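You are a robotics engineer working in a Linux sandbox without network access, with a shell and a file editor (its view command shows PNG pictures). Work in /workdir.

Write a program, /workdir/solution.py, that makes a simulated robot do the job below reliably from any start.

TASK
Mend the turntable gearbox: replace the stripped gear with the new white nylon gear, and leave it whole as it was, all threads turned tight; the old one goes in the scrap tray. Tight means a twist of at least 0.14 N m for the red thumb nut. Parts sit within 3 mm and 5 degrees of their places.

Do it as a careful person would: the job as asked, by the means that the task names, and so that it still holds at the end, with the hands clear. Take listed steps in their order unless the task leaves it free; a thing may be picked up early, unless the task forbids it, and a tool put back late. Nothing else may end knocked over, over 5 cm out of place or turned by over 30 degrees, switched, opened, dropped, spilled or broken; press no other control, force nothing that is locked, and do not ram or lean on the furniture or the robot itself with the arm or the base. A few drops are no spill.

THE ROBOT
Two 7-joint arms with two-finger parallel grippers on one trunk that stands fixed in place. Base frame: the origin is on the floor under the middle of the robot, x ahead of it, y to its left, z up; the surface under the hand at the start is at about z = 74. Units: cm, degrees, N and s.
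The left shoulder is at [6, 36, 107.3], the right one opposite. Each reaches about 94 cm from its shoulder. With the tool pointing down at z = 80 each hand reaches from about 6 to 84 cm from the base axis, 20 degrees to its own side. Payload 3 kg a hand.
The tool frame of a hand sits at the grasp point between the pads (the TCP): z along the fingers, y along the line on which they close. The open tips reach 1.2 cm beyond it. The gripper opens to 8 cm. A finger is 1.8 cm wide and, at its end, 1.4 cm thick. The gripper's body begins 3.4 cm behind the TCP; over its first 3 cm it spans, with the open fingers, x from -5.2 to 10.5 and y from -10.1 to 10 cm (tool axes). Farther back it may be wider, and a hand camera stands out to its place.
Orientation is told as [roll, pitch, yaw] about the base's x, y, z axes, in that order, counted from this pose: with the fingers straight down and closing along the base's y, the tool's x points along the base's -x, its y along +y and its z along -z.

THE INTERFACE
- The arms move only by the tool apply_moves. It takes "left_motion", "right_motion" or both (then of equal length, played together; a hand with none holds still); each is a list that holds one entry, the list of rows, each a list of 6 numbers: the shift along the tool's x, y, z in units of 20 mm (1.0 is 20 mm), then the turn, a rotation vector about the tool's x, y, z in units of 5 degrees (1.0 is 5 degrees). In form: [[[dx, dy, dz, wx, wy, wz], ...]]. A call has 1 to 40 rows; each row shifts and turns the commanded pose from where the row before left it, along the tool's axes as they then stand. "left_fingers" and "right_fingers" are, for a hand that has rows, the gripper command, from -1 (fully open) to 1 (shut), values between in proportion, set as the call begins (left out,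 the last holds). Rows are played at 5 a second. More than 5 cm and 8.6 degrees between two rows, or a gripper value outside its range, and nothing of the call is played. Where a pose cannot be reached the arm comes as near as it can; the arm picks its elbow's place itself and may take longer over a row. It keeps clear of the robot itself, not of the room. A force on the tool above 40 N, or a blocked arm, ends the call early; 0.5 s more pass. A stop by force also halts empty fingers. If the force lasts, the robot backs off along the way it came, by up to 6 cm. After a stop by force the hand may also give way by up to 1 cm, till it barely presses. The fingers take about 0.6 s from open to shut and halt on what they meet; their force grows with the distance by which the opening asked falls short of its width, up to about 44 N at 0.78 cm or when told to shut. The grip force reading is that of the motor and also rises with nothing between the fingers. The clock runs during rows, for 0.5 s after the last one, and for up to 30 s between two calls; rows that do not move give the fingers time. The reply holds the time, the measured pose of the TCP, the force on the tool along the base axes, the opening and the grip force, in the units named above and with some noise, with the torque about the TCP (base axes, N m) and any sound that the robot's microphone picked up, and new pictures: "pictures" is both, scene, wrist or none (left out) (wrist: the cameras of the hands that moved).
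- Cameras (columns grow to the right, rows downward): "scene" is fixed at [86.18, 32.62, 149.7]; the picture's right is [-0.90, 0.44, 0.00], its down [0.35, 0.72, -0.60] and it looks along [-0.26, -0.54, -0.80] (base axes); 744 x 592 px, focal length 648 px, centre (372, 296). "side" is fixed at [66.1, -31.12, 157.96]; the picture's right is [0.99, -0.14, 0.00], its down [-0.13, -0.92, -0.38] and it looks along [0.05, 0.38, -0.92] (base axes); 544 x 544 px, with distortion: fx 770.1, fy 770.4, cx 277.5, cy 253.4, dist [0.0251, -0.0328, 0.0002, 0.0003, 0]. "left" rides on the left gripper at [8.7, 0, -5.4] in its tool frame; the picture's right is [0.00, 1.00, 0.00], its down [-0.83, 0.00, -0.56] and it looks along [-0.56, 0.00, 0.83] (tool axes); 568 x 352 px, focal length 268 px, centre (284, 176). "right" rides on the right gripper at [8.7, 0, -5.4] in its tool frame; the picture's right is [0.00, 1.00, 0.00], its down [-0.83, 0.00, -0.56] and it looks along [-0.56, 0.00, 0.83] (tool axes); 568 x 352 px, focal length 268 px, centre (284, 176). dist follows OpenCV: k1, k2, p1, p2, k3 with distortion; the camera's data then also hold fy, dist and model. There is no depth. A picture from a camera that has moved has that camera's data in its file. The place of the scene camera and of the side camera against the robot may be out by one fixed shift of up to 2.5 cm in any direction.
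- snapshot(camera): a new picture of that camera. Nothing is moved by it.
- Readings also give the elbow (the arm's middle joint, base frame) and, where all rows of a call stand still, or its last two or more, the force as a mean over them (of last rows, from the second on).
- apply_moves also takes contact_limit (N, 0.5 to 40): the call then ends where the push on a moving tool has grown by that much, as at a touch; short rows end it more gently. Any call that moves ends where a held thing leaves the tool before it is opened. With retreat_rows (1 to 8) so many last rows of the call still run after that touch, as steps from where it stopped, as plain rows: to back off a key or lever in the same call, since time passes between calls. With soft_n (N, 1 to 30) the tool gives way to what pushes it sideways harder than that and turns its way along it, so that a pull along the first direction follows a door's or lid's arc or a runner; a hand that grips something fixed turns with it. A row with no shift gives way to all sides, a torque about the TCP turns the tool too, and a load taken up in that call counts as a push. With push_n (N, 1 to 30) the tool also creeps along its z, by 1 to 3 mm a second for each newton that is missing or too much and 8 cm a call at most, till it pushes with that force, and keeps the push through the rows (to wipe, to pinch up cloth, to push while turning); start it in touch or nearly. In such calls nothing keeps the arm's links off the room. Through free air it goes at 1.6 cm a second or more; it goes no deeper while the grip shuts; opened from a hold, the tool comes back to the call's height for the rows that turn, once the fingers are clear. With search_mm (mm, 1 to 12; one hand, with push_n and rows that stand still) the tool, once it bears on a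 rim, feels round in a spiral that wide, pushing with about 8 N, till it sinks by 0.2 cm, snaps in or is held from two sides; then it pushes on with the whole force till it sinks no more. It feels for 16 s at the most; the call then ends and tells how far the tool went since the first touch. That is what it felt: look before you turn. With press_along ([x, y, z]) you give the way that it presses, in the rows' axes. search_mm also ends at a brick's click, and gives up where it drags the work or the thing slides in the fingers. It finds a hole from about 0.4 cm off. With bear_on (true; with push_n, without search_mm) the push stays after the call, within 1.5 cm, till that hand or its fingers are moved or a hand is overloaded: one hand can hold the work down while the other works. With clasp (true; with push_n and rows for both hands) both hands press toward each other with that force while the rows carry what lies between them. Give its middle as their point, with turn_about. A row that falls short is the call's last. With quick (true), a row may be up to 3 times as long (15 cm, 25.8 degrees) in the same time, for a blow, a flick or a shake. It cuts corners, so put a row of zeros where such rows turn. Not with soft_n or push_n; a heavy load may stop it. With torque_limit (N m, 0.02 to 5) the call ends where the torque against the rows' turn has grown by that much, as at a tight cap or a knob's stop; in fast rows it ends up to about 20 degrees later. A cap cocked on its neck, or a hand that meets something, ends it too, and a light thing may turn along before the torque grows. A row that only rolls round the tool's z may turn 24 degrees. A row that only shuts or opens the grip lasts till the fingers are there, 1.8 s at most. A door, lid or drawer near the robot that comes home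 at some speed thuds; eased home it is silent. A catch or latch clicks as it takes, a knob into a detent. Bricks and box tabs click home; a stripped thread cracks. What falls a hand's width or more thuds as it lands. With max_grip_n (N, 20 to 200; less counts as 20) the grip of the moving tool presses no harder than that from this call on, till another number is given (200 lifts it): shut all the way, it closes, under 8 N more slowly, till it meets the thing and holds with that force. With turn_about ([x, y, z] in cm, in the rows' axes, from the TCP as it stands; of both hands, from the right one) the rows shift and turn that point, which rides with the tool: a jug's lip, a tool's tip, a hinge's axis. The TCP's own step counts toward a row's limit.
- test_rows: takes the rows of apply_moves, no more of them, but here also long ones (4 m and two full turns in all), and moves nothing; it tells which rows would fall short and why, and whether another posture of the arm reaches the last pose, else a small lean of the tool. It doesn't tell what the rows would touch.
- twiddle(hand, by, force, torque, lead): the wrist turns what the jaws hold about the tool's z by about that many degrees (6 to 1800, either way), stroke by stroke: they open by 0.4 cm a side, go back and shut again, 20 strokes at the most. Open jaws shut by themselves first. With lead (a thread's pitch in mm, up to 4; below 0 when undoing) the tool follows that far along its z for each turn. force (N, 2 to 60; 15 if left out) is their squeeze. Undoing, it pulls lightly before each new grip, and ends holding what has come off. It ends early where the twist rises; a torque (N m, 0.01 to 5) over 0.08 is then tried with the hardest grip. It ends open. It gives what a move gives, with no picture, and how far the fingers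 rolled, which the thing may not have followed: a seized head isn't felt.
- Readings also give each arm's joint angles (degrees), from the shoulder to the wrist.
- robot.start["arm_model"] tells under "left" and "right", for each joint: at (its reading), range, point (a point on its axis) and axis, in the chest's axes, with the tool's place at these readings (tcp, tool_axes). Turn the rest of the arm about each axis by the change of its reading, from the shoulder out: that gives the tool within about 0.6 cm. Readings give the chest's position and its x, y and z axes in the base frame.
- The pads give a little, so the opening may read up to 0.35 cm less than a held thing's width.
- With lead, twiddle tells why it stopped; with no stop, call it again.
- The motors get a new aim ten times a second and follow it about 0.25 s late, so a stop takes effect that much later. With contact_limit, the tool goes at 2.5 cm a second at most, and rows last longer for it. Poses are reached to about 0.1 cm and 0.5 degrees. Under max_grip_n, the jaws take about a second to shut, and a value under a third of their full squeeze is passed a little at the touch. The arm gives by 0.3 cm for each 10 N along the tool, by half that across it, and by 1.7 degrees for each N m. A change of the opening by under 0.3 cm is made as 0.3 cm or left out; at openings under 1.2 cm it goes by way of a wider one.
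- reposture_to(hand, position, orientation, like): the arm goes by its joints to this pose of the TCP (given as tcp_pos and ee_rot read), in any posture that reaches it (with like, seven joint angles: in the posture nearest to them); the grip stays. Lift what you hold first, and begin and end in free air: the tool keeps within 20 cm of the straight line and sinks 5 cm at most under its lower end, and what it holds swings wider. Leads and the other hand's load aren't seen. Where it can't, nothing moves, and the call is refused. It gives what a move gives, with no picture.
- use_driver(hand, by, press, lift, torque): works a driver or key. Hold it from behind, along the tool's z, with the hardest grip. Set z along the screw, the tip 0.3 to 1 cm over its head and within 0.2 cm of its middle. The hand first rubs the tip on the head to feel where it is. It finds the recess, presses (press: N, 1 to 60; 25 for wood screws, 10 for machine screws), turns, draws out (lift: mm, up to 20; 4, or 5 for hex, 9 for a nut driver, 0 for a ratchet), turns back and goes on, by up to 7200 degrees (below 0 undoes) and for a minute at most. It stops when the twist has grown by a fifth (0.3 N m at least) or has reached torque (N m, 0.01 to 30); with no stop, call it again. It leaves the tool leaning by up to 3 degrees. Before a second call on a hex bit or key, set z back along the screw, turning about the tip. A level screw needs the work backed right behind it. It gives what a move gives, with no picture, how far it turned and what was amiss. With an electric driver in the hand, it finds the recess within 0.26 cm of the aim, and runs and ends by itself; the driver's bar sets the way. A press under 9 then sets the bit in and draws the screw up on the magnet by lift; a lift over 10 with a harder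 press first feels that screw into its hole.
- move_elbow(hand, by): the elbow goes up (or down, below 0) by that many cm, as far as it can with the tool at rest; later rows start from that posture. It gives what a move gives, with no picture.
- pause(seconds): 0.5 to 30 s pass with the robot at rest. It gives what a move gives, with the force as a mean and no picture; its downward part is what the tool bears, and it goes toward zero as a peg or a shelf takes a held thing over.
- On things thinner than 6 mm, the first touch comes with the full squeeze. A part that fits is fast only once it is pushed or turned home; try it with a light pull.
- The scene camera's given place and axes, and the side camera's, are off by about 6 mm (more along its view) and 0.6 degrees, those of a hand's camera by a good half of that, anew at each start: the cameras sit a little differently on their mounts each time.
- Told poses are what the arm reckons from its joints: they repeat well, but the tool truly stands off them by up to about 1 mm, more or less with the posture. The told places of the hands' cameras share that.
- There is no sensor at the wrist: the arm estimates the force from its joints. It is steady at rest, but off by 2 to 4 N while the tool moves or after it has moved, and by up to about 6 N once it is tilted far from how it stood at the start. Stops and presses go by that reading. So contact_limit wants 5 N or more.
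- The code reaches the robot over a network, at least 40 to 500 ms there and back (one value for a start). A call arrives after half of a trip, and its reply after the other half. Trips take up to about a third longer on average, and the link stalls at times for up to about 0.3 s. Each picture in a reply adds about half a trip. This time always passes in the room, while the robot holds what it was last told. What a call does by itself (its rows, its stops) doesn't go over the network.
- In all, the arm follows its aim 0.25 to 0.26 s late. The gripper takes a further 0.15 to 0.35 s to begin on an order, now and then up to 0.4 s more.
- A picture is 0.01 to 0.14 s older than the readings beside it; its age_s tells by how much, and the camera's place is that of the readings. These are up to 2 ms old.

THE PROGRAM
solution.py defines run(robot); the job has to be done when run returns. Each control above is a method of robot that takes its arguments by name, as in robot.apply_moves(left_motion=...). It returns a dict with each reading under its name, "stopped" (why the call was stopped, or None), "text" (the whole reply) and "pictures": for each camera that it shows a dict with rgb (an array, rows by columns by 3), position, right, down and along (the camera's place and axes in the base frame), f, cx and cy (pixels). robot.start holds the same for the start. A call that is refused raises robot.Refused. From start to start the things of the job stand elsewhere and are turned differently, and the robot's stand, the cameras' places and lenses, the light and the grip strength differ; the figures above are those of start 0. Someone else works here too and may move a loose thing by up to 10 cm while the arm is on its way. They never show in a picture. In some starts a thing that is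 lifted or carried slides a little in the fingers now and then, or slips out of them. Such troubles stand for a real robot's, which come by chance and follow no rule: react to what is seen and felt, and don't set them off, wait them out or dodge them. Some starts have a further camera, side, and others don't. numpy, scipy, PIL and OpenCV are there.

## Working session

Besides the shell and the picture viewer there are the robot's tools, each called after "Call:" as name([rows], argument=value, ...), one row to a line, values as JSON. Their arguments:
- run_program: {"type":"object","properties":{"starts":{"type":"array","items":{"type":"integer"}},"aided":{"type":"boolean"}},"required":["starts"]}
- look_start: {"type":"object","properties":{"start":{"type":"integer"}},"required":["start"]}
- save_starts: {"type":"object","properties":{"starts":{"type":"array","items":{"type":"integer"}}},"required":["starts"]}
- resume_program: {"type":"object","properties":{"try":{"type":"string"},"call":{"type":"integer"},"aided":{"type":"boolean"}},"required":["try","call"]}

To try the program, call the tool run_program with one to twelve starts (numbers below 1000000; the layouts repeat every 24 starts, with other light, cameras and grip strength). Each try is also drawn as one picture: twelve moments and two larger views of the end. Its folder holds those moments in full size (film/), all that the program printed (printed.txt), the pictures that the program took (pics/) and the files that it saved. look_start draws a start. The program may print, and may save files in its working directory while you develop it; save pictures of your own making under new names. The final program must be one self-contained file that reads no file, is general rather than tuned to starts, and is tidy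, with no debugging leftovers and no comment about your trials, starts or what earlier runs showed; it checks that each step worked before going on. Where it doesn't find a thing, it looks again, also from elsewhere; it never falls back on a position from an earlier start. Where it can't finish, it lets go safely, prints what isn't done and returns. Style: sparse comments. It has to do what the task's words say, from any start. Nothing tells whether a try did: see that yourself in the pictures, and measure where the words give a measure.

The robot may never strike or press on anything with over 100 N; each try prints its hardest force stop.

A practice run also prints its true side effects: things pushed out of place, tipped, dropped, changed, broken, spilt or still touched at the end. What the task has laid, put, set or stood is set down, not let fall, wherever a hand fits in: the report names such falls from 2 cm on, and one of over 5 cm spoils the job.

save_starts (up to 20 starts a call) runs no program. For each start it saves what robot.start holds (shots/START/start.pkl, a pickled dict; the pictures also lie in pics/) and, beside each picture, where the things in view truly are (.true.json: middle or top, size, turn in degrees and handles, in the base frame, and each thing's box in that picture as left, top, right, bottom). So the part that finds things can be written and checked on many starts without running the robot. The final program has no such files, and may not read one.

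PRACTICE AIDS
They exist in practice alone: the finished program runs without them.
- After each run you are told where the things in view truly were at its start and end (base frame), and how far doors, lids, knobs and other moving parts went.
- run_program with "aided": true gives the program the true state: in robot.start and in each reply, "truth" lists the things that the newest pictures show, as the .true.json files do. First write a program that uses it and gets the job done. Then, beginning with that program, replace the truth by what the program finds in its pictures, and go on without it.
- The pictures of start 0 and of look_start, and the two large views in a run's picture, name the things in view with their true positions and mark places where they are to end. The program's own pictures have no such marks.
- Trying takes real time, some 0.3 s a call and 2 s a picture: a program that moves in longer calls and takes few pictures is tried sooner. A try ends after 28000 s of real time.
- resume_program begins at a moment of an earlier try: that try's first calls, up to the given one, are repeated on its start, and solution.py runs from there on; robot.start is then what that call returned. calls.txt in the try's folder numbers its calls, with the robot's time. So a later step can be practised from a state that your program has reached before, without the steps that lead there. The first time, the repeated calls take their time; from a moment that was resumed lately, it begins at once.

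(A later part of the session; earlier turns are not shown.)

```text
MOVED white nylon gear [75.7, 11.2, 76.8] 19.0 [75.7, 11.1, 75.0] 19.0 0 116.6 29.0
at l t 122.7 p [75.61 11.14 76.12] a [-0.   0.1  0. ] F [ 0.7  0.6 -1.7] T [-0.02  0.08  0.04] w 3.04 gf 0.0 q [16.2 58.8  4.7 73.8 -5.4 47.7 22.3]  []
   held [ 0.07 -0.04 -1.2 ] 20.0 1 1.44  []
   held [ 0.01 -0.11 -1.14] 20.0 1 1.44  []
   held [ 0.07 -0.09 -1.13] 20.0 1 1.44  []
   held [-0.03 -0.06 -1.19] 20.0 1 1.44  []
   held [ 0.01 -0.04 -1.2 ] 20.0 1 1.44  []
   held [ 0.09 -0.12 -1.09] 20.0 1 1.44  []
MOVED white nylon gear [75.7, 11.0, 76.8] 20.0 [75.7, 11.0, 75.0] 20.0 0 145.3 29.0
real 161.86107468605042

start 3: the program ran to its end; ended at 143 s after 91 calls; force stops 0; side effects: none; picture: runs/011_start3/film.png
truly, at the start (base frame, cm): gearbox case middle [62.1, 3.8, 77.4], turned 58.0 degrees; brass gear middle [62.1, 0.3, 78.4], turned 58.0 degrees; white nylon gear middle [77.9, 7.6, 75.0], turned 14.0 degrees; black gear middle [65.6, 6.0, 78.4], turned 58.0 degrees; gearbox cover middle [63.7, 2.8, 79.8], turned 58.0 degrees; red thumb nut middle [59.9, -3.3, 80.9], turned 58.0 degrees; red thumb nut middle [67.5, 9.0, 80.9], turned 58.0 degrees; stripped gear middle [63.8, 3.1, 78.4], turned 58.0 degrees; scrap tray top [71.8, -16.4, 74.4], turned -21.0 degrees; orange t-shirt middle [76.5, -36.5, 76.6], its own corners (two of the hem, then the upper outer ends) [[77.9, -26.6, 74.2], [70.8, -41.6, 74.2], [73.5, -42.6, 75.6], [82.7, -31.9, 74.1]], the middle of its top edge [74.1, -48.8, 74.8], 20% lying open; scrap tray middle [71.8, -16.4, 75.4], turned -21.0 degrees; blue t-shirt middle [74.5, 28.4, 76.6], its own corners (two of the hem, then the upper outer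 ends) [[65.7, 33.1, 74.2], [77.3, 21.3, 74.2], [79.2, 23.5, 75.6], [72.3, 35.8, 74.1]], the middle of its top edge [85.2, 22.0, 74.8], 20% lying open
truly, at the end (base frame, cm): gearbox case middle [62.1, 3.8, 77.4], turned 58.0 degrees; brass gear middle [62.1, 0.3, 78.4], turned 58.0 degrees; white nylon gear middle [77.9, 7.6, 75.0], turned 12.0 degrees; black gear middle [65.6, 6.0, 78.4], turned 58.0 degrees; gearbox cover middle [63.7, 2.8, 79.8], turned 58.0 degrees; red thumb nut middle [59.9, -3.3, 80.9], turned 58.0 degrees; red thumb nut middle [67.5, 9.0, 80.9], turned 58.0 degrees; stripped gear middle [63.8, 3.1, 78.4], turned 58.0 degrees; scrap tray top [71.8, -16.4, 74.4], turned -21.0 degrees; rack jaw middle [88.5, 7.5, 76.5], turned 165.0 degrees; blue t-shirt middle [74.5, 28.4, 76.6], its own corners (two of the hem, then the upper outer ends) [[65.7, 33.1, 74.2], [77.3, 21.3, 74.2], [79.2, 23.5, 75.6], [72.3, 35.8, 74.1]], the middle of its top edge [85.2, 22.0, 74.8], 20% lying open; scrap tray middle [71.8, -16.4, 75.4], turned -21.0 degrees; orange t-shirt middle [76.5, -36.5, 76.6], its own corners (two of the hem, then the upper outer ends) [[77.9, -26.6, 74.2], [70.8, -41.6, 74.2], [73.5, -42.6, 75.6], [82.7, -31.9, 74.1]], the middle of its top edge [74.1, -48.8, 74.8], 20% lying open
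at l t 66.3 p [77.89  7.66 76.81] a [0.  0.2 0. ] F [-0.5  0.2  2.2] T [-0.02 -0.09 -0.11] w 3.04 gf 0.1 q [16.7 66.5  8.2 58.3 -9.  55.9 25.1] stopped in row 2 (left hand): the force on the tool changed by as much as was asked; the commanded pose now lies on the row's line, as far along as the tool got []
   held [ 0.   -0.02 -1.66] 14.0 1 1.36  []
   held [ 0.02  0.03 -1.75] 14.0 1 1.36  []
   held [ 0.   -0.02 -1.75] 14.0 1 1.36  []
   held [ 0.01 -0.01 -1.83] 14.0 1 1.36  []
   held [ 0.01  0.05 -1.84] 14.0 1 1.36  []
   held [ 0.01  0.03 -1.94] 14.0 1 1.36  []
MOVED white nylon gear [77.9, 7.6, 76.1] 14.0 [77.9, 7.6, 75.0] 14.0 0 87.5 29.2
at l t 93.9 p [77.83  7.64 76.8 ] a [-0.1  0.2 -0.1] F [-1.   1.7  2.9] T [-0.22 -0.06 -0.08] w 2.96 gf 0.0 q [17.3 66.3  7.1 58.6 -7.7 55.7 24.5] stopped in row 2 (left hand): the force on the tool changed by as much as was asked; the commanded pose now lies on the row's line, as far along as the tool got []
   held [ 0.   0.  -1.9] 13.0 0 1.36  []
   held [ 0.02  0.02 -1.87] 13.0 0 1.36  []
   held [-0.03 -0.05 -1.92] 14.0 0 1.36  []
   held [-0.03 -0.04 -1.87] 14.0 0 1.36  []
   held [-0.01  0.11 -1.91] 14.0 0 1.36  []
   held [-0.05  0.08 -1.86] 13.0 0 1.36  []
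MOVED white nylon gear [77.9, 7.6, 76.1] 13.0 [77.9, 7.6, 75.0] 13.0 0 114.8 29.2
at l t 121.1 p [77.9   7.61 76.82] a [ 0.2  0.1 -0.1] F [0.8 1.5 2.7] T [-0.07  0.05 -0.15] w 2.96 gf 0.0 q [17.9 66.3  6.1 58.5 -6.6 55.6 24.3] stopped in row 2 (left hand): the force on the tool changed by as much as was asked; the commanded pose now lies on the row's line, as far along as the tool got []
   held [-0.01  0.02 -1.76] 13.0 0 1.36  []
   held [-0.01  0.   -1.74] 13.0 0 1.36  []
   held [ 0.02  0.   -1.8 ] 13.0 2 1.39  []
   held [ 0.03 -0.02 -1.7 ] 13.0 2 1.39  []
   held [ 0.02 -0.03 -1.82] 13.0 2 1.39  []
   held [-0.01  0.07 -1.86] 13.0 2 1.39  []
MOVED white nylon gear [77.9, 7.6, 76.2] 13.0 [77.9, 7.6, 75.0] 12.0 0 142.4 29.2
real 132.6896059513092

start 4: the program ran to its end; ended at 118 s after 91 calls; force stops 0; side effects: none; picture: runs/011_start4/film.png
truly, at the start (base frame, cm): gearbox case middle [72.4, 6.7, 77.4], turned -32.0 degrees; brass gear middle [68.9, 6.7, 78.4], turned -32.0 degrees; white nylon gear middle [84.1, 21.1, 75.0], turned 13.0 degrees; black gear middle [74.6, 3.2, 78.4], turned -32.0 degrees; gearbox cover middle [71.5, 5.2, 79.8], turned -32.0 degrees; red thumb nut middle [65.3, 8.9, 80.9], turned -32.0 degrees; red thumb nut middle [77.6, 1.4, 80.9], turned -32.0 degrees; stripped gear middle [71.7, 5.0, 78.4], turned -32.0 degrees; scrap tray top [74.1, -12.0, 74.4], turned -106.0 degrees; scrap tray middle [74.1, -12.0, 75.4], turned -106.0 degrees; orange t-shirt middle [81.5, -26.5, 76.6], its own corners (two of the hem, then the upper outer ends) [[82.9, -16.6, 74.2], [75.8, -31.6, 74.2], [78.5, -32.6, 75.6], [87.7, -21.9, 74.1]], the middle of its top edge [79.1, -38.8, 74.8], 20% lying open
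truly, at the end (base frame, cm): gearbox case middle [72.4, 6.7, 77.4], turned -32.0 degrees; brass gear middle [68.9, 6.7, 78.4], turned -32.0 degrees; white nylon gear middle [84.2, 21.2, 75.0], turned 13.0 degrees; black gear middle [74.6, 3.2, 78.4], turned -32.0 degrees; gearbox cover middle [71.5, 5.2, 79.8], turned -32.0 degrees; red thumb nut middle [65.3, 8.9, 80.9], turned -32.0 degrees; red thumb nut middle [77.6, 1.4, 80.9], turned -32.0 degrees; stripped gear middle [71.7, 5.0, 78.4], turned -32.0 degrees; scrap tray top [74.1, -12.0, 74.4], turned -106.0 degrees; rack jaw middle [93.5, 17.5, 76.5], turned 165.0 degrees; blue t-shirt middle [79.5, 38.4, 76.6], its own corners (two of the hem, then the upper outer ends) [[70.7, 43.1, 74.2], [82.3, 31.3, 74.2], [84.2, 33.5, 75.6], [77.3, 45.8, 74.1]], the middle of its top edge [90.2, 32.0, 74.8], 20% lying open; scrap tray middle [74.1, -12.0, 75.4], turned -106.0 degrees; orange t-shirt middle [81.5, -26.5, 76.6], its own corners (two of the hem, then the upper outer ends) [[82.9, -16.6, 74.2], [75.8, -31.6, 74.2], [78.5, -32.6, 75.6], [87.7, -21.9, 74.1]], the middle of its top edge [79.1, -38.8, 74.8], 20% lying open; folded teal t-shirt middle [78.7, 62.3, 75.0], turned -91.0 degrees; folded teal t-shirt middle [78.4, 63.1, 77.1], turned -89.0 degrees
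at l t 56.7 p [84.12 21.13 76.18] a [ 0.1 -0.1  0.1] F [-0.4  0.   2. ] T [-0.18 -0.12 -0.11] w 3.02 gf 0.1 q [ 7.7 76.5  7.3 40.3 -8.1 63.3 13.2]  []
   held [ 0.01  0.07 -1.13] 13.0 1 1.4  []
   held [ 0.    0.06 -1.1 ] 13.0 1 1.4  []
   held [ 0.03  0.09 -1.15] 13.0 1 1.4  []
   held [-0.02  0.05 -1.18] 13.0 1 1.4  []
   held [ 0.04  0.1  -1.26] 13.0 1 1.4  []
   held [-0.02  0.06 -1.19] 13.0 1 1.4  []
MOVED white nylon gear [84.1, 21.2, 76.8] 13.0 [84.1, 21.2, 75.0] 13.0 0 73.9 25.2
at l t 78.5 p [84.04 21.15 76.15] a [ 0.1 -0.1  0. ] F [-0.4  1.7  0.3] T [-0.3   0.   -0.05] w 3.02 gf 0.1 q [ 7.5 76.2  7.9 41.  -8.6 63.  13.4]  []
   held [ 0.05  0.04 -1.18] 13.0 0 1.4  []
   held [ 0.13  0.05 -1.12] 13.0 0 1.4  []
   held [ 0.07  0.   -1.08] 13.0 0 1.4  []
   held [ 0.05  0.03 -1.07] 13.0 0 1.4  []
   held [ 0.12  0.05 -1.22] 13.0 0 1.4  []
   held [ 0.02  0.09 -1.33] 13.0 0 1.4  []
MOVED white nylon gear [84.1, 21.2, 76.8] 13.0 [84.2, 21.2, 75.0] 13.0 0 95.4 25.2
at l t 100.0 p [84.18 21.25 76.18] a [0.  0.1 0. ] F [-0.2 -0.4 -0.4] T [-0.01 -0.11  0.04] w 3.02 gf 0.0 q [ 8.  77.6  6.6 38.3 -7.1 64.5 12.6]  []
   held [ 0.    0.   -1.13] 13.0 0 1.4  []
   held [ 0.04  0.04 -1.1 ] 13.0 0 1.4  []
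   held [-0.03 -0.01 -1.13] 13.0 0 1.4  []
   held [-0.01 -0.09 -1.12] 13.0 0 1.4  []
   held [-0.05 -0.01 -1.18] 13.0 0 1.4  []
   held [-0.02  0.04 -1.24] 13.0 0 1.4  []
MOVED white nylon gear [84.2, 21.2, 76.8] 13.0 [84.2, 21.2, 75.0] 13.0 0 117.8 25.2
real 104.36611795425415

start 5: the program ran to its end; ended at 122 s after 91 calls; force stops 0; side effects: none; picture: runs/011_start5/film.png
truly, at the start (base frame, cm): gearbox case middle [66.8, -9.7, 77.4], turned -17.0 degrees; brass gear middle [63.4, -10.6, 78.4], turned -17.0 degrees; white nylon gear middle [77.2, 7.3, 75.0], turned -25.0 degrees; black gear middle [69.9, -12.5, 78.4], turned -17.0 degrees; gearbox cover middle [66.3, -11.4, 79.8], turned -17.0 degrees; red thumb nut middle [59.4, -9.4, 80.9], turned -17.0 degrees; red thumb nut middle [73.2, -13.5, 80.9], turned -17.0 degrees; stripped gear middle [66.6, -11.5, 78.4], turned -17.0 degrees; scrap tray top [73.8, -24.7, 74.4], turned -93.0 degrees; orange t-shirt middle [76.5, -41.5, 76.6], its own corners (two of the hem, then the upper outer ends) [[77.9, -31.6, 74.2], [70.8, -46.6, 74.2], [73.5, -47.6, 75.6], [82.7, -36.9, 74.1]], the middle of its top edge [74.1, -53.8, 74.8], 20% lying open; scrap tray middle [73.8, -24.7, 75.4], turned -93.0 degrees; blue t-shirt middle [74.5, 23.4, 76.6], its own corners (two of the hem, then the upper outer ends) [[65.7, 28.1, 74.2], [77.3, 16.3, 74.2], [79.2, 18.5, 75.6], [72.3, 30.8, 74.1]], the middle of its top edge [85.2, 17.0, 74.8], 20% lying open; rack jaw middle [88.5, 2.5, 76.5], turned 165.0 degrees
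truly, at the end (base frame, cm): gearbox case middle [66.8, -9.7, 77.4], turned -17.0 degrees; brass gear middle [63.4, -10.6, 78.4], turned -17.0 degrees; white nylon gear middle [77.4, 7.7, 75.0], turned -24.0 degrees; black gear middle [69.9, -12.5, 78.4], turned -17.0 degrees; gearbox cover middle [66.3, -11.4, 79.8], turned -17.0 degrees; red thumb nut middle [59.4, -9.4, 80.9], turned -17.0 degrees; red thumb nut middle [73.2, -13.5, 80.9], turned -17.0 degrees; stripped gear middle [66.6, -11.5, 78.4], turned -17.0 degrees; scrap tray top [73.8, -24.7, 74.4], turned -93.0 degrees; rack jaw middle [88.5, 2.5, 76.5], turned 165.0 degrees; blue t-shirt middle [74.5, 23.4, 76.6], its own corners (two of the hem, then the upper outer ends) [[65.7, 28.1, 74.2], [77.3, 16.3, 74.2], [79.2, 18.5, 75.6], [72.3, 30.8, 74.1]], the middle of its top edge [85.2, 17.0, 74.8], 20% lying open; scrap tray middle [73.8, -24.7, 75.4], turned -93.0 degrees; orange t-shirt middle [76.5, -41.5, 76.6], its own corners (two of the hem, then the upper outer ends) [[77.9, -31.6, 74.2], [70.8, -46.6, 74.2], [73.5, -47.6, 75.6], [82.7, -36.9, 74.1]], the middle of its top edge [74.1, -53.8, 74.8], 20% lying open; folded teal t-shirt middle [73.7, 47.3, 75.0], turned -91.0 degrees; folded teal t-shirt middle [73.4, 48.1, 77.1], turned -89.0 degrees
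at l t 57.3 p [77.3   7.41 76.31] a [0.1 0.2 0. ] F [-0.3  2.6  1.4] T [-0.14 -0.01  0.01] w 2.96 gf 0.2 q [18.8 65.5  4.9 60.6 -5.4 54.3 24.2]  []
   held [-0.01  0.07 -1.24] -25.0 0 1.44  []
   held [-0.04  0.03 -1.19] -25.0 0 1.44  []
   held [-0.04  0.1  -1.29] -25.0 0 1.44  []
   held [-0.11  0.05 -1.36] -25.0 0 1.44  []
   held [-0.04  0.15 -1.33] -25.0 0 1.44  []
   held [-0.05  0.1  -1.41] -25.0 0 1.44  []
MOVED white nylon gear [77.2, 7.5, 76.8] -25.0 [77.3, 7.5, 75.0] -25.0 0 75.9 23.9
at l t 80.6 p [77.24  7.54 76.2 ] a [0.1 0.  0. ] F [-1.8  1.5  0.3] T [-0.04 -0.12 -0.03] w 3.04 gf 0.0 q [19.1 65.3  4.3 61.2 -4.8 53.7 23.8]  []
   held [ 0.15  0.1  -1.17] -25.0 1 1.44  []
   held [ 0.09  0.12 -1.15] -25.0 1 1.44  []
   held [ 0.14  0.07 -1.11] -25.0 1 1.44  []
   held [ 0.15  0.09 -1.18] -25.0 1 1.44  []
   held [ 0.11  0.13 -1.22] -25.0 1 1.44  []
   held [ 0.13  0.11 -1.15] -25.0 1 1.44  []
MOVED white nylon gear [77.4, 7.6, 76.9] -25.0 [77.4, 7.6, 75.0] -25.0 0 98.6 23.9
at l t 103.3 p [77.32  7.62 76.12] a [0.1 0.  0. ] F [-0.2 -1.4  1.6] T [0.27 0.11 0.1 ] w 3.04 gf 0.0 q [19.3 65.5  3.8 61.  -4.3 53.7 23.5]  []
   held [ 0.13  0.05 -1.04] -24.0 0 1.44  []
   held [ 0.14  0.06 -1.1 ] -24.0 0 1.44  []
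   held [ 0.12  0.03 -0.99] -24.0 0 1.44  []
   held [ 0.06  0.01 -1.12] -24.0 0 1.44  []
   held [ 0.09  0.16 -1.17] -24.0 0 1.44  []
   held [ 0.09  0.11 -1.17] -24.0 0 1.44  []
MOVED white nylon gear [77.4, 7.7, 76.8] -24.0 [77.4, 7.7, 75.0] -24.0 0 121.7 23.9
real 186.0492558479309

start 6: the program ran to its end; ended at 131 s after 91 calls; force stops 0; side effects: none; picture: runs/011_start6/film.png
truly, at the start (base frame, cm): gearbox case middle [69.3, 9.8, 77.4], turned 3.0 degrees; brass gear middle [66.4, 7.9, 78.4], turned 3.0 degrees; white nylon gear middle [79.7, 22.9, 75.0], turned -24.0 degrees; black gear middle [73.1, 8.2, 78.4], turned 3.0 degrees; gearbox cover middle [69.4, 8.0, 79.8], turned 3.0 degrees; red thumb nut middle [62.2, 7.7, 80.9], turned 3.0 degrees; red thumb nut middle [76.6, 8.3, 80.9], turned 3.0 degrees; stripped gear middle [69.7, 8.0, 78.4], turned 3.0 degrees; scrap tray top [77.7, -6.1, 74.4], turned 83.0 degrees; orange t-shirt middle [76.5, -26.5, 76.6], its own corners (two of the hem, then the upper outer ends) [[77.9, -16.6, 74.2], [70.8, -31.6, 74.2], [73.5, -32.6, 75.6], [82.7, -21.9, 74.1]], the middle of its top edge [74.1, -38.8, 74.8], 20% lying open; blue t-shirt middle [74.5, 38.4, 76.6], its own corners (two of the hem, then the upper outer ends) [[65.7, 43.1, 74.2], [77.3, 31.3, 74.2], [79.2, 33.5, 75.6], [72.3, 45.8, 74.1]], the middle of its top edge [85.2, 32.0, 74.8], 20% lying open; scrap tray middle [77.7, -6.1, 75.4], turned 83.0 degrees
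truly, at the end (base frame, cm): gearbox case middle [69.3, 9.8, 77.4], turned 3.0 degrees; brass gear middle [66.4, 7.9, 78.4], turned 3.0 degrees; white nylon gear middle [79.8, 22.7, 75.0], turned -24.0 degrees; black gear middle [73.1, 8.2, 78.4], turned 3.0 degrees; gearbox cover middle [69.4, 8.0, 79.8], turned 3.0 degrees; red thumb nut middle [62.2, 7.7, 80.9], turned 3.0 degrees; red thumb nut middle [76.6, 8.3, 80.9], turned 3.0 degrees; stripped gear middle [69.7, 8.0, 78.4], turned 3.0 degrees; scrap tray top [77.7, -6.1, 74.4], turned 83.0 degrees; rack jaw middle [88.5, 17.5, 76.5], turned 165.0 degrees; blue t-shirt middle [74.5, 38.4, 76.6], its own corners (two of the hem, then the upper outer ends) [[65.7, 43.1, 74.2], [77.3, 31.3, 74.2], [79.2, 33.5, 75.6], [72.3, 45.8, 74.1]], the middle of its top edge [85.2, 32.0, 74.8], 20% lying open; scrap tray middle [77.7, -6.1, 75.4], turned 83.0 degrees; orange t-shirt middle [76.5, -26.5, 76.6], its own corners (two of the hem, then the upper outer ends) [[77.9, -16.6, 74.2], [70.8, -31.6, 74.2], [73.5, -32.6, 75.6], [82.7, -21.9, 74.1]], the middle of its top edge [74.1, -38.8, 74.8], 20% lying open; folded teal t-shirt middle [73.7, 62.3, 75.0], turned -91.0 degrees; folded teal t-shirt middle [73.4, 63.1, 77.1], turned -89.0 degrees
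at l t 60.5 p [79.7  22.74 76.19] a [-0.   0.1 -0.1] F [1.2 1.1 1.7] T [-0.11  0.18  0.  ] w 3.0 gf 0.0 q [ 5.2 60.9  7.2 69.9 -8.  49.8 13.9]  []
   held [ 0.    0.05 -1.18] -24.0 0 1.44  []
   held [ 0.02  0.04 -1.17] -24.0 0 1.44  []
   held [ 0.04  0.04 -1.2 ] -24.0 0 1.44  []
   held [-0.01 -0.11 -1.16] -24.0 0 1.44  []
   held [ 0.06  0.04 -1.16] -24.0 0 1.44  []
   held [ 0.1  -0.02 -1.23] -24.0 0 1.44  []
MOVED white nylon gear [79.8, 22.7, 76.8] -24.0 [79.8, 22.7, 75.0] -24.0 0 80.2 26.9
at l t 85.6 p [79.75 22.7  76.17] a [ 0.  -0.2  0.1] F [ 0.6 -1.2  1.6] T [0.03 0.12 0.15] w 3.04 gf 0.0 q [ 6.1 60.8  6.  69.9 -7.1 49.4 13.6]  []
   held [ 0.07 -0.01 -1.15] -24.0 0 1.44  []
   held [ 0.08  0.04 -1.19] -24.0 0 1.44  []
   held [ 0.06 -0.01 -1.14] -24.0 0 1.44  []
   held [ 0.06 -0.06 -1.16] -24.0 0 1.44  []
   held [ 0.06  0.05 -1.19] -24.0 0 1.44  []
   held [ 0.02  0.02 -1.25] -24.0 0 1.44  []
MOVED white nylon gear [79.8, 22.7, 76.8] -24.0 [79.8, 22.7, 75.0] -24.0 0 105.0 26.9
at l t 110.4 p [79.79 22.74 76.24] a [-0.   0.1 -0.1] F [ 1.2 -0.7  1.7] T [-0.08  0.2  -0.03] w 3.04 gf 0.0 q [ 6.5 61.   5.3 69.4 -5.9 50.  12.9]  []
   held [ 0.01 -0.04 -1.11] -24.0 0 1.44  []
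   held [ 0.05  0.07 -1.11] -24.0 0 1.44  []
   held [ 0.07  0.03 -1.15] -24.0 0 1.44  []
   held [ 0.   -0.12 -1.15] -24.0 0 1.44  []
   held [ 0.03  0.07 -1.19] -24.0 0 1.44  []
   held [ 0.05 -0.03 -1.19] -24.0 0 1.44  []
MOVED white nylon gear [79.9, 22.7, 76.8] -24.0 [79.8, 22.7, 75.0] -24.0 0 130.4 26.9
real 118.68685674667358

start 7: the program ran to its end; ended at 127 s after 91 calls; force stops 0; side effects: none; picture: runs/011_start7/film.png
truly, at the start (base frame, cm): gearbox case middle [74.2, -6.3, 77.4], turned -1.0 degrees; brass gear middle [71.1, -8.1, 78.4], turned -1.0 degrees; white nylon gear middle [76.1, 4.4, 75.0], turned -5.0 degrees; black gear middle [77.8, -8.2, 78.4], turned -1.0 degrees; gearbox cover middle [74.1, -8.1, 79.8], turned -1.0 degrees; red thumb nut middle [66.9, -8.0, 80.9], turned -1.0 degrees; red thumb nut middle [81.3, -8.3, 80.9], turned -1.0 degrees; stripped gear middle [74.4, -8.1, 78.4], turned -1.0 degrees; scrap tray top [72.2, -22.1, 74.4], turned -85.0 degrees; blue t-shirt middle [74.5, 23.4, 76.6], its own corners (two of the hem, then the upper outer ends) [[65.7, 28.1, 74.2], [77.3, 16.3, 74.2], [79.2, 18.5, 75.6], [72.3, 30.8, 74.1]], the middle of its top edge [85.2, 17.0, 74.8], 20% lying open; scrap tray middle [72.2, -22.1, 75.4], turned -85.0 degrees; orange t-shirt middle [76.5, -41.5, 76.6], its own corners (two of the hem, then the upper outer ends) [[77.9, -31.6, 74.2], [70.8, -46.6, 74.2], [73.5, -47.6, 75.6], [82.7, -36.9, 74.1]], the middle of its top edge [74.1, -53.8, 74.8], 20% lying open
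truly, at the end (base frame, cm): gearbox case middle [74.2, -6.3, 77.4], turned -1.0 degrees; brass gear middle [71.1, -8.1, 78.4], turned -1.0 degrees; white nylon gear middle [76.2, 4.3, 75.0], turned -5.0 degrees; black gear middle [77.8, -8.2, 78.4], turned -1.0 degrees; gearbox cover middle [74.1, -8.1, 79.8], turned -1.0 degrees; red thumb nut middle [66.9, -8.0, 80.9], turned -1.0 degrees; red thumb nut middle [81.3, -8.3, 80.9], turned -1.0 degrees; stripped gear middle [74.4, -8.1, 78.4], turned -1.0 degrees; scrap tray top [72.2, -22.1, 74.4], turned -85.0 degrees; rack jaw middle [88.5, 2.5, 76.5], turned 165.0 degrees; blue t-shirt middle [74.5, 23.4, 76.6], its own corners (two of the hem, then the upper outer ends) [[65.7, 28.1, 74.2], [77.3, 16.3, 74.2], [79.2, 18.5, 75.6], [72.3, 30.8, 74.1]], the middle of its top edge [85.2, 17.0, 74.8], 20% lying open; scrap tray middle [72.2, -22.1, 75.4], turned -85.0 degrees; orange t-shirt middle [76.5, -41.5, 76.6], its own corners (two of the hem, then the upper outer ends) [[77.9, -31.6, 74.2], [70.8, -46.6, 74.2], [73.5, -47.6, 75.6], [82.7, -36.9, 74.1]], the middle of its top edge [74.1, -53.8, 74.8], 20% lying open; folded teal t-shirt middle [73.7, 47.3, 75.0], turned -91.0 degrees; folded teal t-shirt middle [73.4, 48.1, 77.1], turned -89.0 degrees
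at l t 60.9 p [76.1   4.59 76.38] a [ 0.   0.  -0.1] F [0.9 0.3 0.7] T [-0.12 -0.17 -0.08] w 3.04 gf 0.1 q [20.2 65.4  6.5 61.  -7.2 54.  27.2]  []
   held [ 0.05 -0.05 -1.38] -5.0 1 1.4  []
   held [ 0.02 -0.05 -1.41] -5.0 1 1.4  []
   held [ 0.03 -0.09 -1.33] -5.0 1 1.4  []
   held [-0.06 -0.09 -1.43] -5.0 1 1.4  []
   held [ 0.05 -0.02 -1.45] -5.0 1 1.4  []
   held [ 0.   -0.14 -1.45] -5.0 1 1.4  []
MOVED white nylon gear [76.1, 4.3, 76.7] -5.0 [76.0, 4.4, 75.0] -5.0 0 79.8 25.6
at l t 84.7 p [75.88  4.5  76.13] a [-0.   0.  -0.1] F [-0.4  1.3  1.3] T [-0.11 -0.21  0.  ] w 3.01 gf 0.1 q [20.7 65.2  5.6 61.6 -6.3 53.4 26.9]  []
   held [ 0.11 -0.06 -1.07] -5.0 0 1.4  []
   held [ 0.12 -0.16 -1.15] -5.0 0 1.4  []
   held [ 0.19 -0.05 -1.12] -5.0 0 1.4  []
   held [ 0.11 -0.17 -1.13] -5.0 0 1.4  []
   held [ 0.13 -0.06 -1.18] -5.0 0 1.4  []
   held [ 0.09 -0.02 -1.13] -5.0 0 1.4  []
MOVED white nylon gear [76.0, 4.4, 76.9] -5.0 [76.1, 4.3, 75.0] -5.0 0 103.0 25.6
at l t 107.9 p [76.04  4.32 76.14] a [ 0.   0.  -0.1] F [-0.1  0.7  0.2] T [-0.2  -0.15 -0.04] w 3.01 gf 0.1 q [21.3 65.7  4.9 60.5 -5.5 53.9 26.6]  []
   held [ 0.07 -0.12 -1.2 ] -5.0 0 1.4  []
   held [ 0.1  -0.09 -1.14] -5.0 0 1.4  []
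   held [ 0.08 -0.07 -1.13] -5.0 0 1.4  []
   held [ 0.08 -0.07 -1.23] -5.0 0 1.4  []
   held [ 0.09 -0.11 -1.26] -5.0 0 1.4  []
   held [ 0.06 -0.15 -1.21] -5.0 0 1.4  []
MOVED white nylon gear [76.1, 4.2, 76.8] -5.0 [76.2, 4.3, 75.0] -5.0 0 126.3 25.6
real 112.78418278694153

start 8: the program ran to its end; ended at 111 s after 91 calls; force stops 0; side effects: none; picture: runs/011_start8/film.png
truly, at the start (base frame, cm): gearbox case middle [74.8, 2.1, 77.4], turned -8.0 degrees; brass gear middle [71.5, 0.7, 78.4], turned -8.0 degrees; white nylon gear middle [76.2, 16.4, 75.0], turned -16.0 degrees; black gear middle [78.2, -0.3, 78.4], turned -8.0 degrees; gearbox cover middle [74.5, 0.3, 79.8], turned -8.0 degrees; red thumb nut middle [67.4, 1.3, 80.9], turned -8.0 degrees; red thumb nut middle [81.6, -0.8, 80.9], turned -8.0 degrees; stripped gear middle [74.8, 0.2, 78.4], turned -8.0 degrees; scrap tray top [69.2, -14.0, 74.4], turned -122.0 degrees; scrap tray middle [69.2, -14.0, 75.4], turned -122.0 degrees; blue t-shirt middle [74.5, 33.4, 76.6], its own corners (two of the hem, then the upper outer ends) [[65.7, 38.1, 74.2], [77.3, 26.3, 74.2], [79.2, 28.5, 75.6], [72.3, 40.8, 74.1]], the middle of its top edge [85.2, 27.0, 74.8], 20% lying open; orange t-shirt middle [76.5, -31.5, 76.6], its own corners (two of the hem, then the upper outer ends) [[77.9, -21.6, 74.2], [70.8, -36.6, 74.2], [73.5, -37.6, 75.6], [82.7, -26.9, 74.1]], the middle of its top edge [74.1, -43.8, 74.8], 20% lying open
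truly, at the end (base frame, cm): gearbox case middle [74.8, 2.1, 77.4], turned -8.0 degrees; brass gear middle [71.5, 0.7, 78.4], turned -8.0 degrees; white nylon gear middle [76.3, 16.4, 75.0], turned -15.0 degrees; black gear middle [78.2, -0.3, 78.4], turned -8.0 degrees; gearbox cover middle [74.5, 0.3, 79.8], turned -8.0 degrees; red thumb nut middle [67.4, 1.3, 80.9], turned -8.0 degrees; red thumb nut middle [81.6, -0.8, 80.9], turned -8.0 degrees; stripped gear middle [74.8, 0.2, 78.4], turned -8.0 degrees; scrap tray top [69.2, -14.0, 74.4], turned -122.0 degrees; rack jaw middle [88.5, 12.5, 76.5], turned 165.0 degrees; blue t-shirt middle [74.5, 33.4, 76.6], its own corners (two of the hem, then the upper outer ends) [[65.7, 38.1, 74.2], [77.3, 26.3, 74.2], [79.2, 28.5, 75.6], [72.3, 40.8, 74.1]], the middle of its top edge [85.2, 27.0, 74.8], 20% lying open; scrap tray middle [69.2, -14.0, 75.4], turned -122.0 degrees; orange t-shirt middle [76.5, -31.5, 76.6], its own corners (two of the hem, then the upper outer ends) [[77.9, -21.6, 74.2], [70.8, -36.6, 74.2], [73.5, -37.6, 75.6], [82.7, -26.9, 74.1]], the middle of its top edge [74.1, -43.8, 74.8], 20% lying open; folded teal t-shirt middle [73.7, 57.3, 75.0], turned -91.0 degrees; folded teal t-shirt middle [73.4, 58.1, 77.1], turned -89.0 degrees
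at l t 54.0 p [76.06 16.23 76.28] a [-0.   0.  -0.1] F [1.3 0.8 0.4] T [-0.03 -0.11 -0.03] w 2.94 gf 0.0 q [ 9.7 56.5  7.8 78.3 -9.  45.8 20.3]  []
   held [ 0.15 -0.03 -1.23] -16.0 0 1.4  []
   held [ 0.11 -0.04 -1.25] -16.0 0 1.4  []
   held [ 0.15 -0.04 -1.26] -16.0 0 1.4  []
   held [ 0.15 -0.09 -1.24] -16.0 0 1.4  []
   held [ 0.14 -0.06 -1.3 ] -16.0 0 1.4  []
   held [ 0.02 -0.05 -1.32] -16.0 0 1.4  []
MOVED white nylon gear [76.1, 16.2, 76.8] -16.0 [76.2, 16.1, 75.0] -16.0 0 70.0 23.5
at l t 74.3 p [76.09 16.13 76.17] a [-0.  0.  0.] F [ 0.8 -0.3 -0.7] T [-0.05 -0.01  0.07] w 3.01 gf 0.0 q [ 9.8 56.8  7.9 77.9 -9.1 45.9 20.4]  []
   held [ 0.06 -0.06 -1.15] -16.0 1 1.43  []
   held [ 0.15 -0.02 -1.22] -16.0 1 1.43  []
   held [ 0.09 -0.08 -1.2 ] -16.0 1 1.43  []
   held [ 0.08  0.01 -1.24] -16.0 1 1.43  []
   held [ 0.05 -0.1  -1.16] -16.0 1 1.43  []
   held [ 0.06 -0.07 -1.18] -16.0 1 1.43  []
MOVED white nylon gear [76.2, 16.0, 76.8] -16.0 [76.2, 16.1, 75.0] -16.0 0 90.7 23.5
at l t 95.0 p [76.14 16.13 76.13] a [-0.  0.  0.] F [0.2 0.8 0.5] T [-0.11 -0.12  0.  ] w 3.01 gf 0.0 q [10.6 56.8  6.8 77.8 -7.9 45.8 19.8]  []
   held [-0.02 -0.03 -1.11] -16.0 0 1.4  []
   held [-0.01 -0.06 -1.09] -16.0 0 1.4  []
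   held [ 0.06 -0.01 -1.07] -16.0 0 1.4  []
   held [ 0.06 -0.08 -1.1 ] -16.0 0 1.4  []
   held [ 0.1  -0.06 -1.1 ] -16.0 0 1.4  []
   held [-0.03 -0.03 -1.16] -16.0 0 1.4  []
MOVED white nylon gear [76.1, 16.1, 76.8] -16.0 [76.3, 16.4, 75.0] -15.0 0 111.2 23.5
real 135.86516189575195

start 9: the program ran to its end; ended at 117 s after 91 calls; force stops 0; side effects: none; picture: runs/011_start9/film.png
truly, at the start (base frame, cm): gearbox case middle [64.3, -3.7, 77.4], turned 21.0 degrees; brass gear middle [62.1, -6.5, 78.4], turned 21.0 degrees; white nylon gear middle [77.8, 13.9, 75.0], turned 25.0 degrees; black gear middle [68.4, -4.1, 78.4], turned 21.0 degrees; gearbox cover middle [64.9, -5.4, 79.8], turned 21.0 degrees; red thumb nut middle [58.2, -8.0, 80.9], turned 21.0 degrees; red thumb nut middle [71.6, -2.8, 80.9], turned 21.0 degrees; stripped gear middle [65.2, -5.3, 78.4], turned 21.0 degrees; scrap tray top [69.0, -22.2, 74.4], turned -96.0 degrees; blue t-shirt middle [74.5, 28.4, 76.6], its own corners (two of the hem, then the upper outer ends) [[65.7, 33.1, 74.2], [77.3, 21.3, 74.2], [79.2, 23.5, 75.6], [72.3, 35.8, 74.1]], the middle of its top edge [85.2, 22.0, 74.8], 20% lying open; rack jaw middle [88.5, 7.5, 76.5], turned 165.0 degrees; scrap tray middle [69.0, -22.2, 75.4], turned -96.0 degrees; orange t-shirt middle [76.5, -36.5, 76.6], its own corners (two of the hem, then the upper outer ends) [[77.9, -26.6, 74.2], [70.8, -41.6, 74.2], [73.5, -42.6, 75.6], [82.7, -31.9, 74.1]], the middle of its top edge [74.1, -48.8, 74.8], 20% lying open; folded teal t-shirt middle [73.4, 53.1, 77.1], turned -89.0 degrees; folded teal t-shirt middle [73.7, 52.3, 75.0], turned -91.0 degrees
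truly, at the end (base frame, cm): gearbox case middle [64.3, -3.7, 77.4], turned 21.0 degrees; brass gear middle [62.1, -6.5, 78.4], turned 21.0 degrees; white nylon gear middle [77.9, 13.7, 75.0], turned 24.0 degrees; black gear middle [68.4, -4.1, 78.4], turned 21.0 degrees; gearbox cover middle [64.9, -5.4, 79.8], turned 21.0 degrees; red thumb nut middle [58.2, -8.0, 80.9], turned 21.0 degrees; red thumb nut middle [71.6, -2.8, 80.9], turned 21.0 degrees; stripped gear middle [65.2, -5.3, 78.4], turned 21.0 degrees; scrap tray top [69.0, -22.2, 74.4], turned -96.0 degrees; rack jaw middle [88.5, 7.5, 76.5], turned 165.0 degrees; blue t-shirt middle [74.5, 28.4, 76.6], its own corners (two of the hem, then the upper outer ends) [[65.7, 33.1, 74.2], [77.3, 21.3, 74.2], [79.2, 23.5, 75.6], [72.3, 35.8, 74.1]], the middle of its top edge [85.2, 22.0, 74.8], 20% lying open; scrap tray middle [69.0, -22.2, 75.4], turned -96.0 degrees; orange t-shirt middle [76.5, -36.5, 76.6], its own corners (two of the hem, then the upper outer ends) [[77.9, -26.6, 74.2], [70.8, -41.6, 74.2], [73.5, -42.6, 75.6], [82.7, -31.9, 74.1]], the middle of its top edge [74.1, -48.8, 74.8], 20% lying open; folded teal t-shirt middle [73.7, 52.3, 75.0], turned -91.0 degrees; folded teal t-shirt middle [73.4, 53.1, 77.1], turned -89.0 degrees
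at l t 55.0 p [77.65 13.86 76.22] a [0.1 0.  0.1] F [ 0.8  0.8 -1.1] T [ 0.03  0.07 -0.1 ] w 3.04 gf 0.0 q [13.7 60.9  5.  69.6 -5.9 49.7 20.1]  []
   held [ 0.15 -0.08 -1.17] 25.0 0 1.44  []
   held [ 0.2  -0.05 -1.12] 25.0 0 1.44  []
   held [ 0.2  -0.04 -1.12] 25.0 0 1.44  []
   held [ 0.19 -0.09 -1.19] 25.0 0 1.44  []
   held [ 0.19  0.03 -1.24] 25.0 0 1.44  []
   held [ 0.2  -0.03 -1.19] 25.0 0 1.44  []
MOVED white nylon gear [77.9, 13.8, 76.9] 25.0 [77.9, 13.8, 75.0] 25.0 0 72.3 23.6
at l t 76.8 p [77.87 13.81 76.07] a [0.1 0.  0.1] F [ 0.4  0.5 -0.5] T [0.11 0.11 0.04] w 3.04 gf 0.1 q [14.2 61.6  4.4 68.4 -5.2 50.2 19.7]  []
   held [-0.04  0.01 -1.05] 25.0 1 1.44  []
   held [ 0.03 -0.08 -1.11] 25.0 1 1.44  []
   held [-0.02  0.03 -1.06] 25.0 1 1.44  []
   held [ 0.03 -0.04 -1.07] 25.0 1 1.44  []
   held [-0.04  0.01 -1.18] 25.0 1 1.44  []
   held [-0.08 -0.1  -1.14] 25.0 1 1.44  []
MOVED white nylon gear [77.8, 13.7, 76.9] 25.0 [77.8, 13.8, 75.0] 25.0 0 94.4 23.6
at l t 98.8 p [77.73 13.82 76.17] a [ 0.1  0.  -0.1] F [ 1.2  0.  -0.6] T [ 0.08  0.12 -0.2 ] w 3.04 gf 0.0 q [14.5 61.1  3.9 69.2 -4.4 49.8 19.3]  []
   held [ 0.17 -0.04 -1.1 ] 25.0 1 1.44  []
   held [ 0.18 -0.05 -1.1 ] 25.0 1 1.44  []
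   held [ 0.07 -0.06 -1.06] 25.0 1 1.44  []
   held [ 0.07 -0.06 -1.18] 25.0 1 1.44  []
   held [ 0.1  -0.03 -1.19] 25.0 1 1.44  []
   held [ 0.07  0.01 -1.17] 25.0 1 1.44  []
MOVED white nylon gear [77.8, 13.8, 76.9] 25.0 [77.9, 13.7, 75.0] 24.0 0 116.3 23.6
real 237.81334567070007

start 10: the program ran to its end; ended at 91 s after 70 calls; force stops 0; side effects: none; picture: runs/011_start10/film.png
truly, at the start (base frame, cm): gearbox case middle [74.3, -4.9, 77.4], turned 0.0 degrees; brass gear middle [71.3, -6.7, 78.4], turned 0.0 degrees; white nylon gear middle [81.1, 8.6, 75.0], turned 1.0 degrees; black gear middle [78.0, -6.7, 78.4], turned 0.0 degrees; gearbox cover middle [74.3, -6.7, 79.8], turned 0.0 degrees; red thumb nut middle [67.1, -6.7, 80.9], turned 0.0 degrees; red thumb nut middle [81.5, -6.7, 80.9], turned 0.0 degrees; stripped gear middle [74.6, -6.7, 78.4], turned 0.0 degrees; scrap tray top [75.3, -18.1, 74.4], turned -96.0 degrees; blue t-shirt middle [79.5, 28.4, 76.6], its own corners (two of the hem, then the upper outer ends) [[70.7, 33.1, 74.2], [82.3, 21.3, 74.2], [84.2, 23.5, 75.6], [77.3, 35.8, 74.1]], the middle of its top edge [90.2, 22.0, 74.8], 20% lying open; rack jaw middle [93.5, 7.5, 76.5], turned 165.0 degrees; scrap tray middle [75.3, -18.1, 75.4], turned -96.0 degrees
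truly, at the end (base frame, cm): gearbox case middle [74.3, -4.9, 77.4], turned 0.0 degrees; brass gear middle [71.3, -6.7, 78.4], turned 0.0 degrees; white nylon gear middle [81.2, 8.6, 75.0], turned 0.0 degrees; black gear middle [78.0, -6.7, 78.4], turned 0.0 degrees; gearbox cover middle [74.3, -6.7, 79.8], turned 0.0 degrees; red thumb nut middle [67.1, -6.7, 80.9], turned 0.0 degrees; red thumb nut middle [81.5, -6.7, 80.9], turned 0.0 degrees; stripped gear middle [74.6, -6.7, 78.4], turned 0.0 degrees; scrap tray top [75.3, -18.1, 74.4], turned -96.0 degrees; rack jaw middle [93.5, 7.5, 76.5], turned 165.0 degrees; blue t-shirt middle [79.5, 28.4, 76.6], its own corners (two of the hem, then the upper outer ends) [[70.7, 33.1, 74.2], [82.3, 21.3, 74.2], [84.2, 23.5, 75.6], [77.3, 35.8, 74.1]], the middle of its top edge [90.2, 22.0, 74.8], 20% lying open; scrap tray middle [75.3, -18.1, 75.4], turned -96.0 degrees; orange t-shirt middle [81.5, -36.5, 76.6], its own corners (two of the hem, then the upper outer ends) [[82.9, -26.6, 74.2], [75.8, -41.6, 74.2], [78.5, -42.6, 75.6], [87.7, -31.9, 74.1]], the middle of its top edge [79.1, -48.8, 74.8], 20% lying open; folded teal t-shirt middle [78.7, 52.3, 75.0], turned -91.0 degrees; folded teal t-shirt middle [78.4, 53.1, 77.1], turned -89.0 degrees
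at l t 54.0 p [81.17  8.68 76.3 ] a [ 0.1 -0.1  0. ] F [ 0.3 -1.3  0.2] T [0.16 0.01 0.11] w 3.04 gf 0.1 q [19.1 82.3  2.8 29.2 -3.  68.5 20.7]  []
   held [-0.1  -0.03 -1.29] 0.0 1 1.39  []
   held [-0.06  0.06 -1.27] 1.0 1 1.39  []
   held [-0.07  0.02 -1.24] 1.0 1 1.39  []
   held [-0.08  0.03 -1.25] 1.0 1 1.39  []
   held [-0.09 -0.01 -1.31] 1.0 1 1.39  []
   held [-0.09  0.05 -1.32] 1.0 0 1.39  []
MOVED white nylon gear [81.1, 8.7, 76.8] 1.0 [81.1, 8.6, 75.0] 0.0 0 70.7 23.3
at l t 74.8 p [81.02  8.61 76.12] a [0.1 0.1 0. ] F [ 0.5 -0.1  1.6] T [ 0.14  0.16 -0.01] w 3.0 gf 0.1 q [19.4 80.8  2.  32.1 -2.1 67.2 20.6]  []
   held [ 0.1   0.04 -1.17] 0.0 0 1.39  []
   held [ 0.14 -0.01 -1.19] 0.0 0 1.39  []
   held [-0.02  0.07 -1.16] 0.0 0 1.39  []
   held [ 0.1  -0.02 -1.13] 0.0 0 1.39  []
   held [ 0.13  0.04 -1.18] 0.0 0 1.39  []
   held [ 0.11  0.   -1.19] 0.0 0 1.39  []
MOVED white nylon gear [81.2, 8.6, 76.7] 0.0 [81.2, 8.6, 75.0] 0.0 0 90.7 23.3
far
real 79.1617796421051

start 11: the program ran to its end; ended at 112 s after 91 calls; force stops 0; side effects: none; picture: runs/011_start11/film.png
truly, at the start (base frame, cm): gearbox case middle [72.6, -8.9, 77.4], turned 34.0 degrees; brass gear middle [71.1, -12.1, 78.4], turned 34.0 degrees; white nylon gear middle [79.4, 5.0, 75.0], turned -14.0 degrees; black gear middle [76.7, -8.3, 78.4], turned 34.0 degrees; gearbox cover middle [73.6, -10.4, 79.8], turned 34.0 degrees; red thumb nut middle [67.6, -14.4, 80.9], turned 34.0 degrees; red thumb nut middle [79.6, -6.4, 80.9], turned 34.0 degrees; stripped gear middle [73.9, -10.2, 78.4], turned 34.0 degrees; scrap tray top [74.1, -28.5, 74.4], turned -88.0 degrees; scrap tray middle [74.1, -28.5, 75.4], turned -88.0 degrees; orange t-shirt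 middle [81.5, -41.5, 76.6], its own corners (two of the hem, then the upper outer ends) [[82.9, -31.6, 74.2], [75.8, -46.6, 74.2], [78.5, -47.6, 75.6], [87.7, -36.9, 74.1]], the middle of its top edge [79.1, -53.8, 74.8], 20% lying open; blue t-shirt middle [79.5, 23.4, 76.6], its own corners (two of the hem, then the upper outer ends) [[70.7, 28.1, 74.2], [82.3, 16.3, 74.2], [84.2, 18.5, 75.6], [77.3, 30.8, 74.1]], the middle of its top edge [90.2, 17.0, 74.8], 20% lying open; folded teal t-shirt middle [78.4, 48.1, 77.1], turned -89.0 degrees; folded teal t-shirt middle [78.7, 47.3, 75.0], turned -91.0 degrees
truly, at the end (base frame, cm): gearbox case middle [72.6, -8.9, 77.4], turned 34.0 degrees; brass gear middle [71.1, -12.1, 78.4], turned 34.0 degrees; white nylon gear middle [79.5, 5.2, 75.0], turned -13.0 degrees; black gear middle [76.7, -8.3, 78.4], turned 34.0 degrees; gearbox cover middle [73.6, -10.4, 79.8], turned 34.0 degrees; red thumb nut middle [67.6, -14.4, 80.9], turned 34.0 degrees; red thumb nut middle [79.6, -6.4, 80.9], turned 34.0 degrees; stripped gear middle [73.9, -10.2, 78.4], turned 34.0 degrees; scrap tray top [74.1, -28.5, 74.4], turned -88.0 degrees; rack jaw middle [93.5, 2.5, 76.5], turned 165.0 degrees; blue t-shirt middle [79.5, 23.4, 76.6], its own corners (two of the hem, then the upper outer ends) [[70.7, 28.1, 74.2], [82.3, 16.3, 74.2], [84.2, 18.5, 75.6], [77.3, 30.8, 74.1]], the middle of its top edge [90.2, 17.0, 74.8], 20% lying open; scrap tray middle [74.1, -28.5, 75.4], turned -88.0 degrees; orange t-shirt middle [81.5, -41.5, 76.6], its own corners (two of the hem, then the upper outer ends) [[82.9, -31.6, 74.2], [75.8, -46.6, 74.2], [78.5, -47.6, 75.6], [87.7, -36.9, 74.1]], the middle of its top edge [79.1, -53.8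, 74.8], 20% lying open
at l t 54.8 p [79.35  4.97 76.5 ] a [-0.1 -0.1 -0.7] F [-3.5  0.8  2. ] T [-0.4  -0.22 -0.22] w 3.01 gf 0.1 q [20.2 76.5  6.3 39.9 -6.2 63.6 24.3]  []
   held [ 0.06 -0.01 -1.55] -14.0 1 1.41  []
   held [ 0.11  0.04 -1.56] -14.0 1 1.41  []
   held [ 0.07  0.02 -1.5 ] -14.0 1 1.41  []
   held [ 0.13 -0.04 -1.55] -14.0 1 1.41  []
   held [ 0.12  0.05 -1.6 ] -14.0 1 1.41  []
   held [ 0.06  0.07 -1.53] -14.0 1 1.41  []
MOVED white nylon gear [79.4, 5.0, 76.7] -14.0 [79.4, 5.1, 75.0] -14.0 0 71.0 23.1
at l t 75.5 p [79.27  5.08 76.69] a [ 0.  -0.4  0.4] F [-1.4  0.6  0.9] T [-0.19 -0.12 -0.04] w 3.01 gf 0.0 q [20.9 75.5  4.9 41.3 -5.8 63.2 24.7] stopped in row 2 (left hand): the force on the tool changed by as much as was asked; the commanded pose now lies on the row's line, as far along as the tool got []
   held [ 0.1   0.05 -1.75] -14.0 0 1.38  []
   held [ 0.12 -0.03 -1.72] -13.0 1 1.38  []
   held [ 0.11  0.05 -1.75] -13.0 1 1.38  []
   held [ 0.17 -0.08 -1.64] -13.0 0 1.38  []
   held [ 0.16  0.02 -1.69] -13.0 0 1.38  []
   held [ 0.04  0.03 -1.75] -13.0 0 1.38  []
MOVED white nylon gear [79.5, 5.1, 76.3] -13.0 [79.6, 5.2, 75.0] -13.0 0 91.1 23.1
at l t 95.6 p [79.62  5.16 76.54] a [-0.3  0.1  0. ] F [-1.6  0.4  1.4] T [-0.22 -0.15  0.04] w 2.98 gf 0.0 q [21.1 78.8  4.5 35.3 -4.8 66.  23.5] stopped in row 2 (left hand): the force on the tool changed by as much as was asked; the commanded pose now lies on the row's line, as far along as the tool got []
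   held [-0.03 -0.03 -1.52] -13.0 0 1.41  []
   held [-0.02  0.07 -1.54] -13.0 0 1.41  []
   held [-0.05  0.05 -1.51] -13.0 0 1.41  []
   held [-0.02 -0.06 -1.61] -13.0 0 1.41  []
   held [-0.04  0.04 -1.54] -13.0 0 1.41  []
   held [-0.05  0.09 -1.54] -13.0 0 1.41  []
MOVED white nylon gear [79.5, 5.3, 76.5] -13.0 [79.5, 5.2, 75.0] -13.0 0 111.7 23.1
real 152.55580711364746
```

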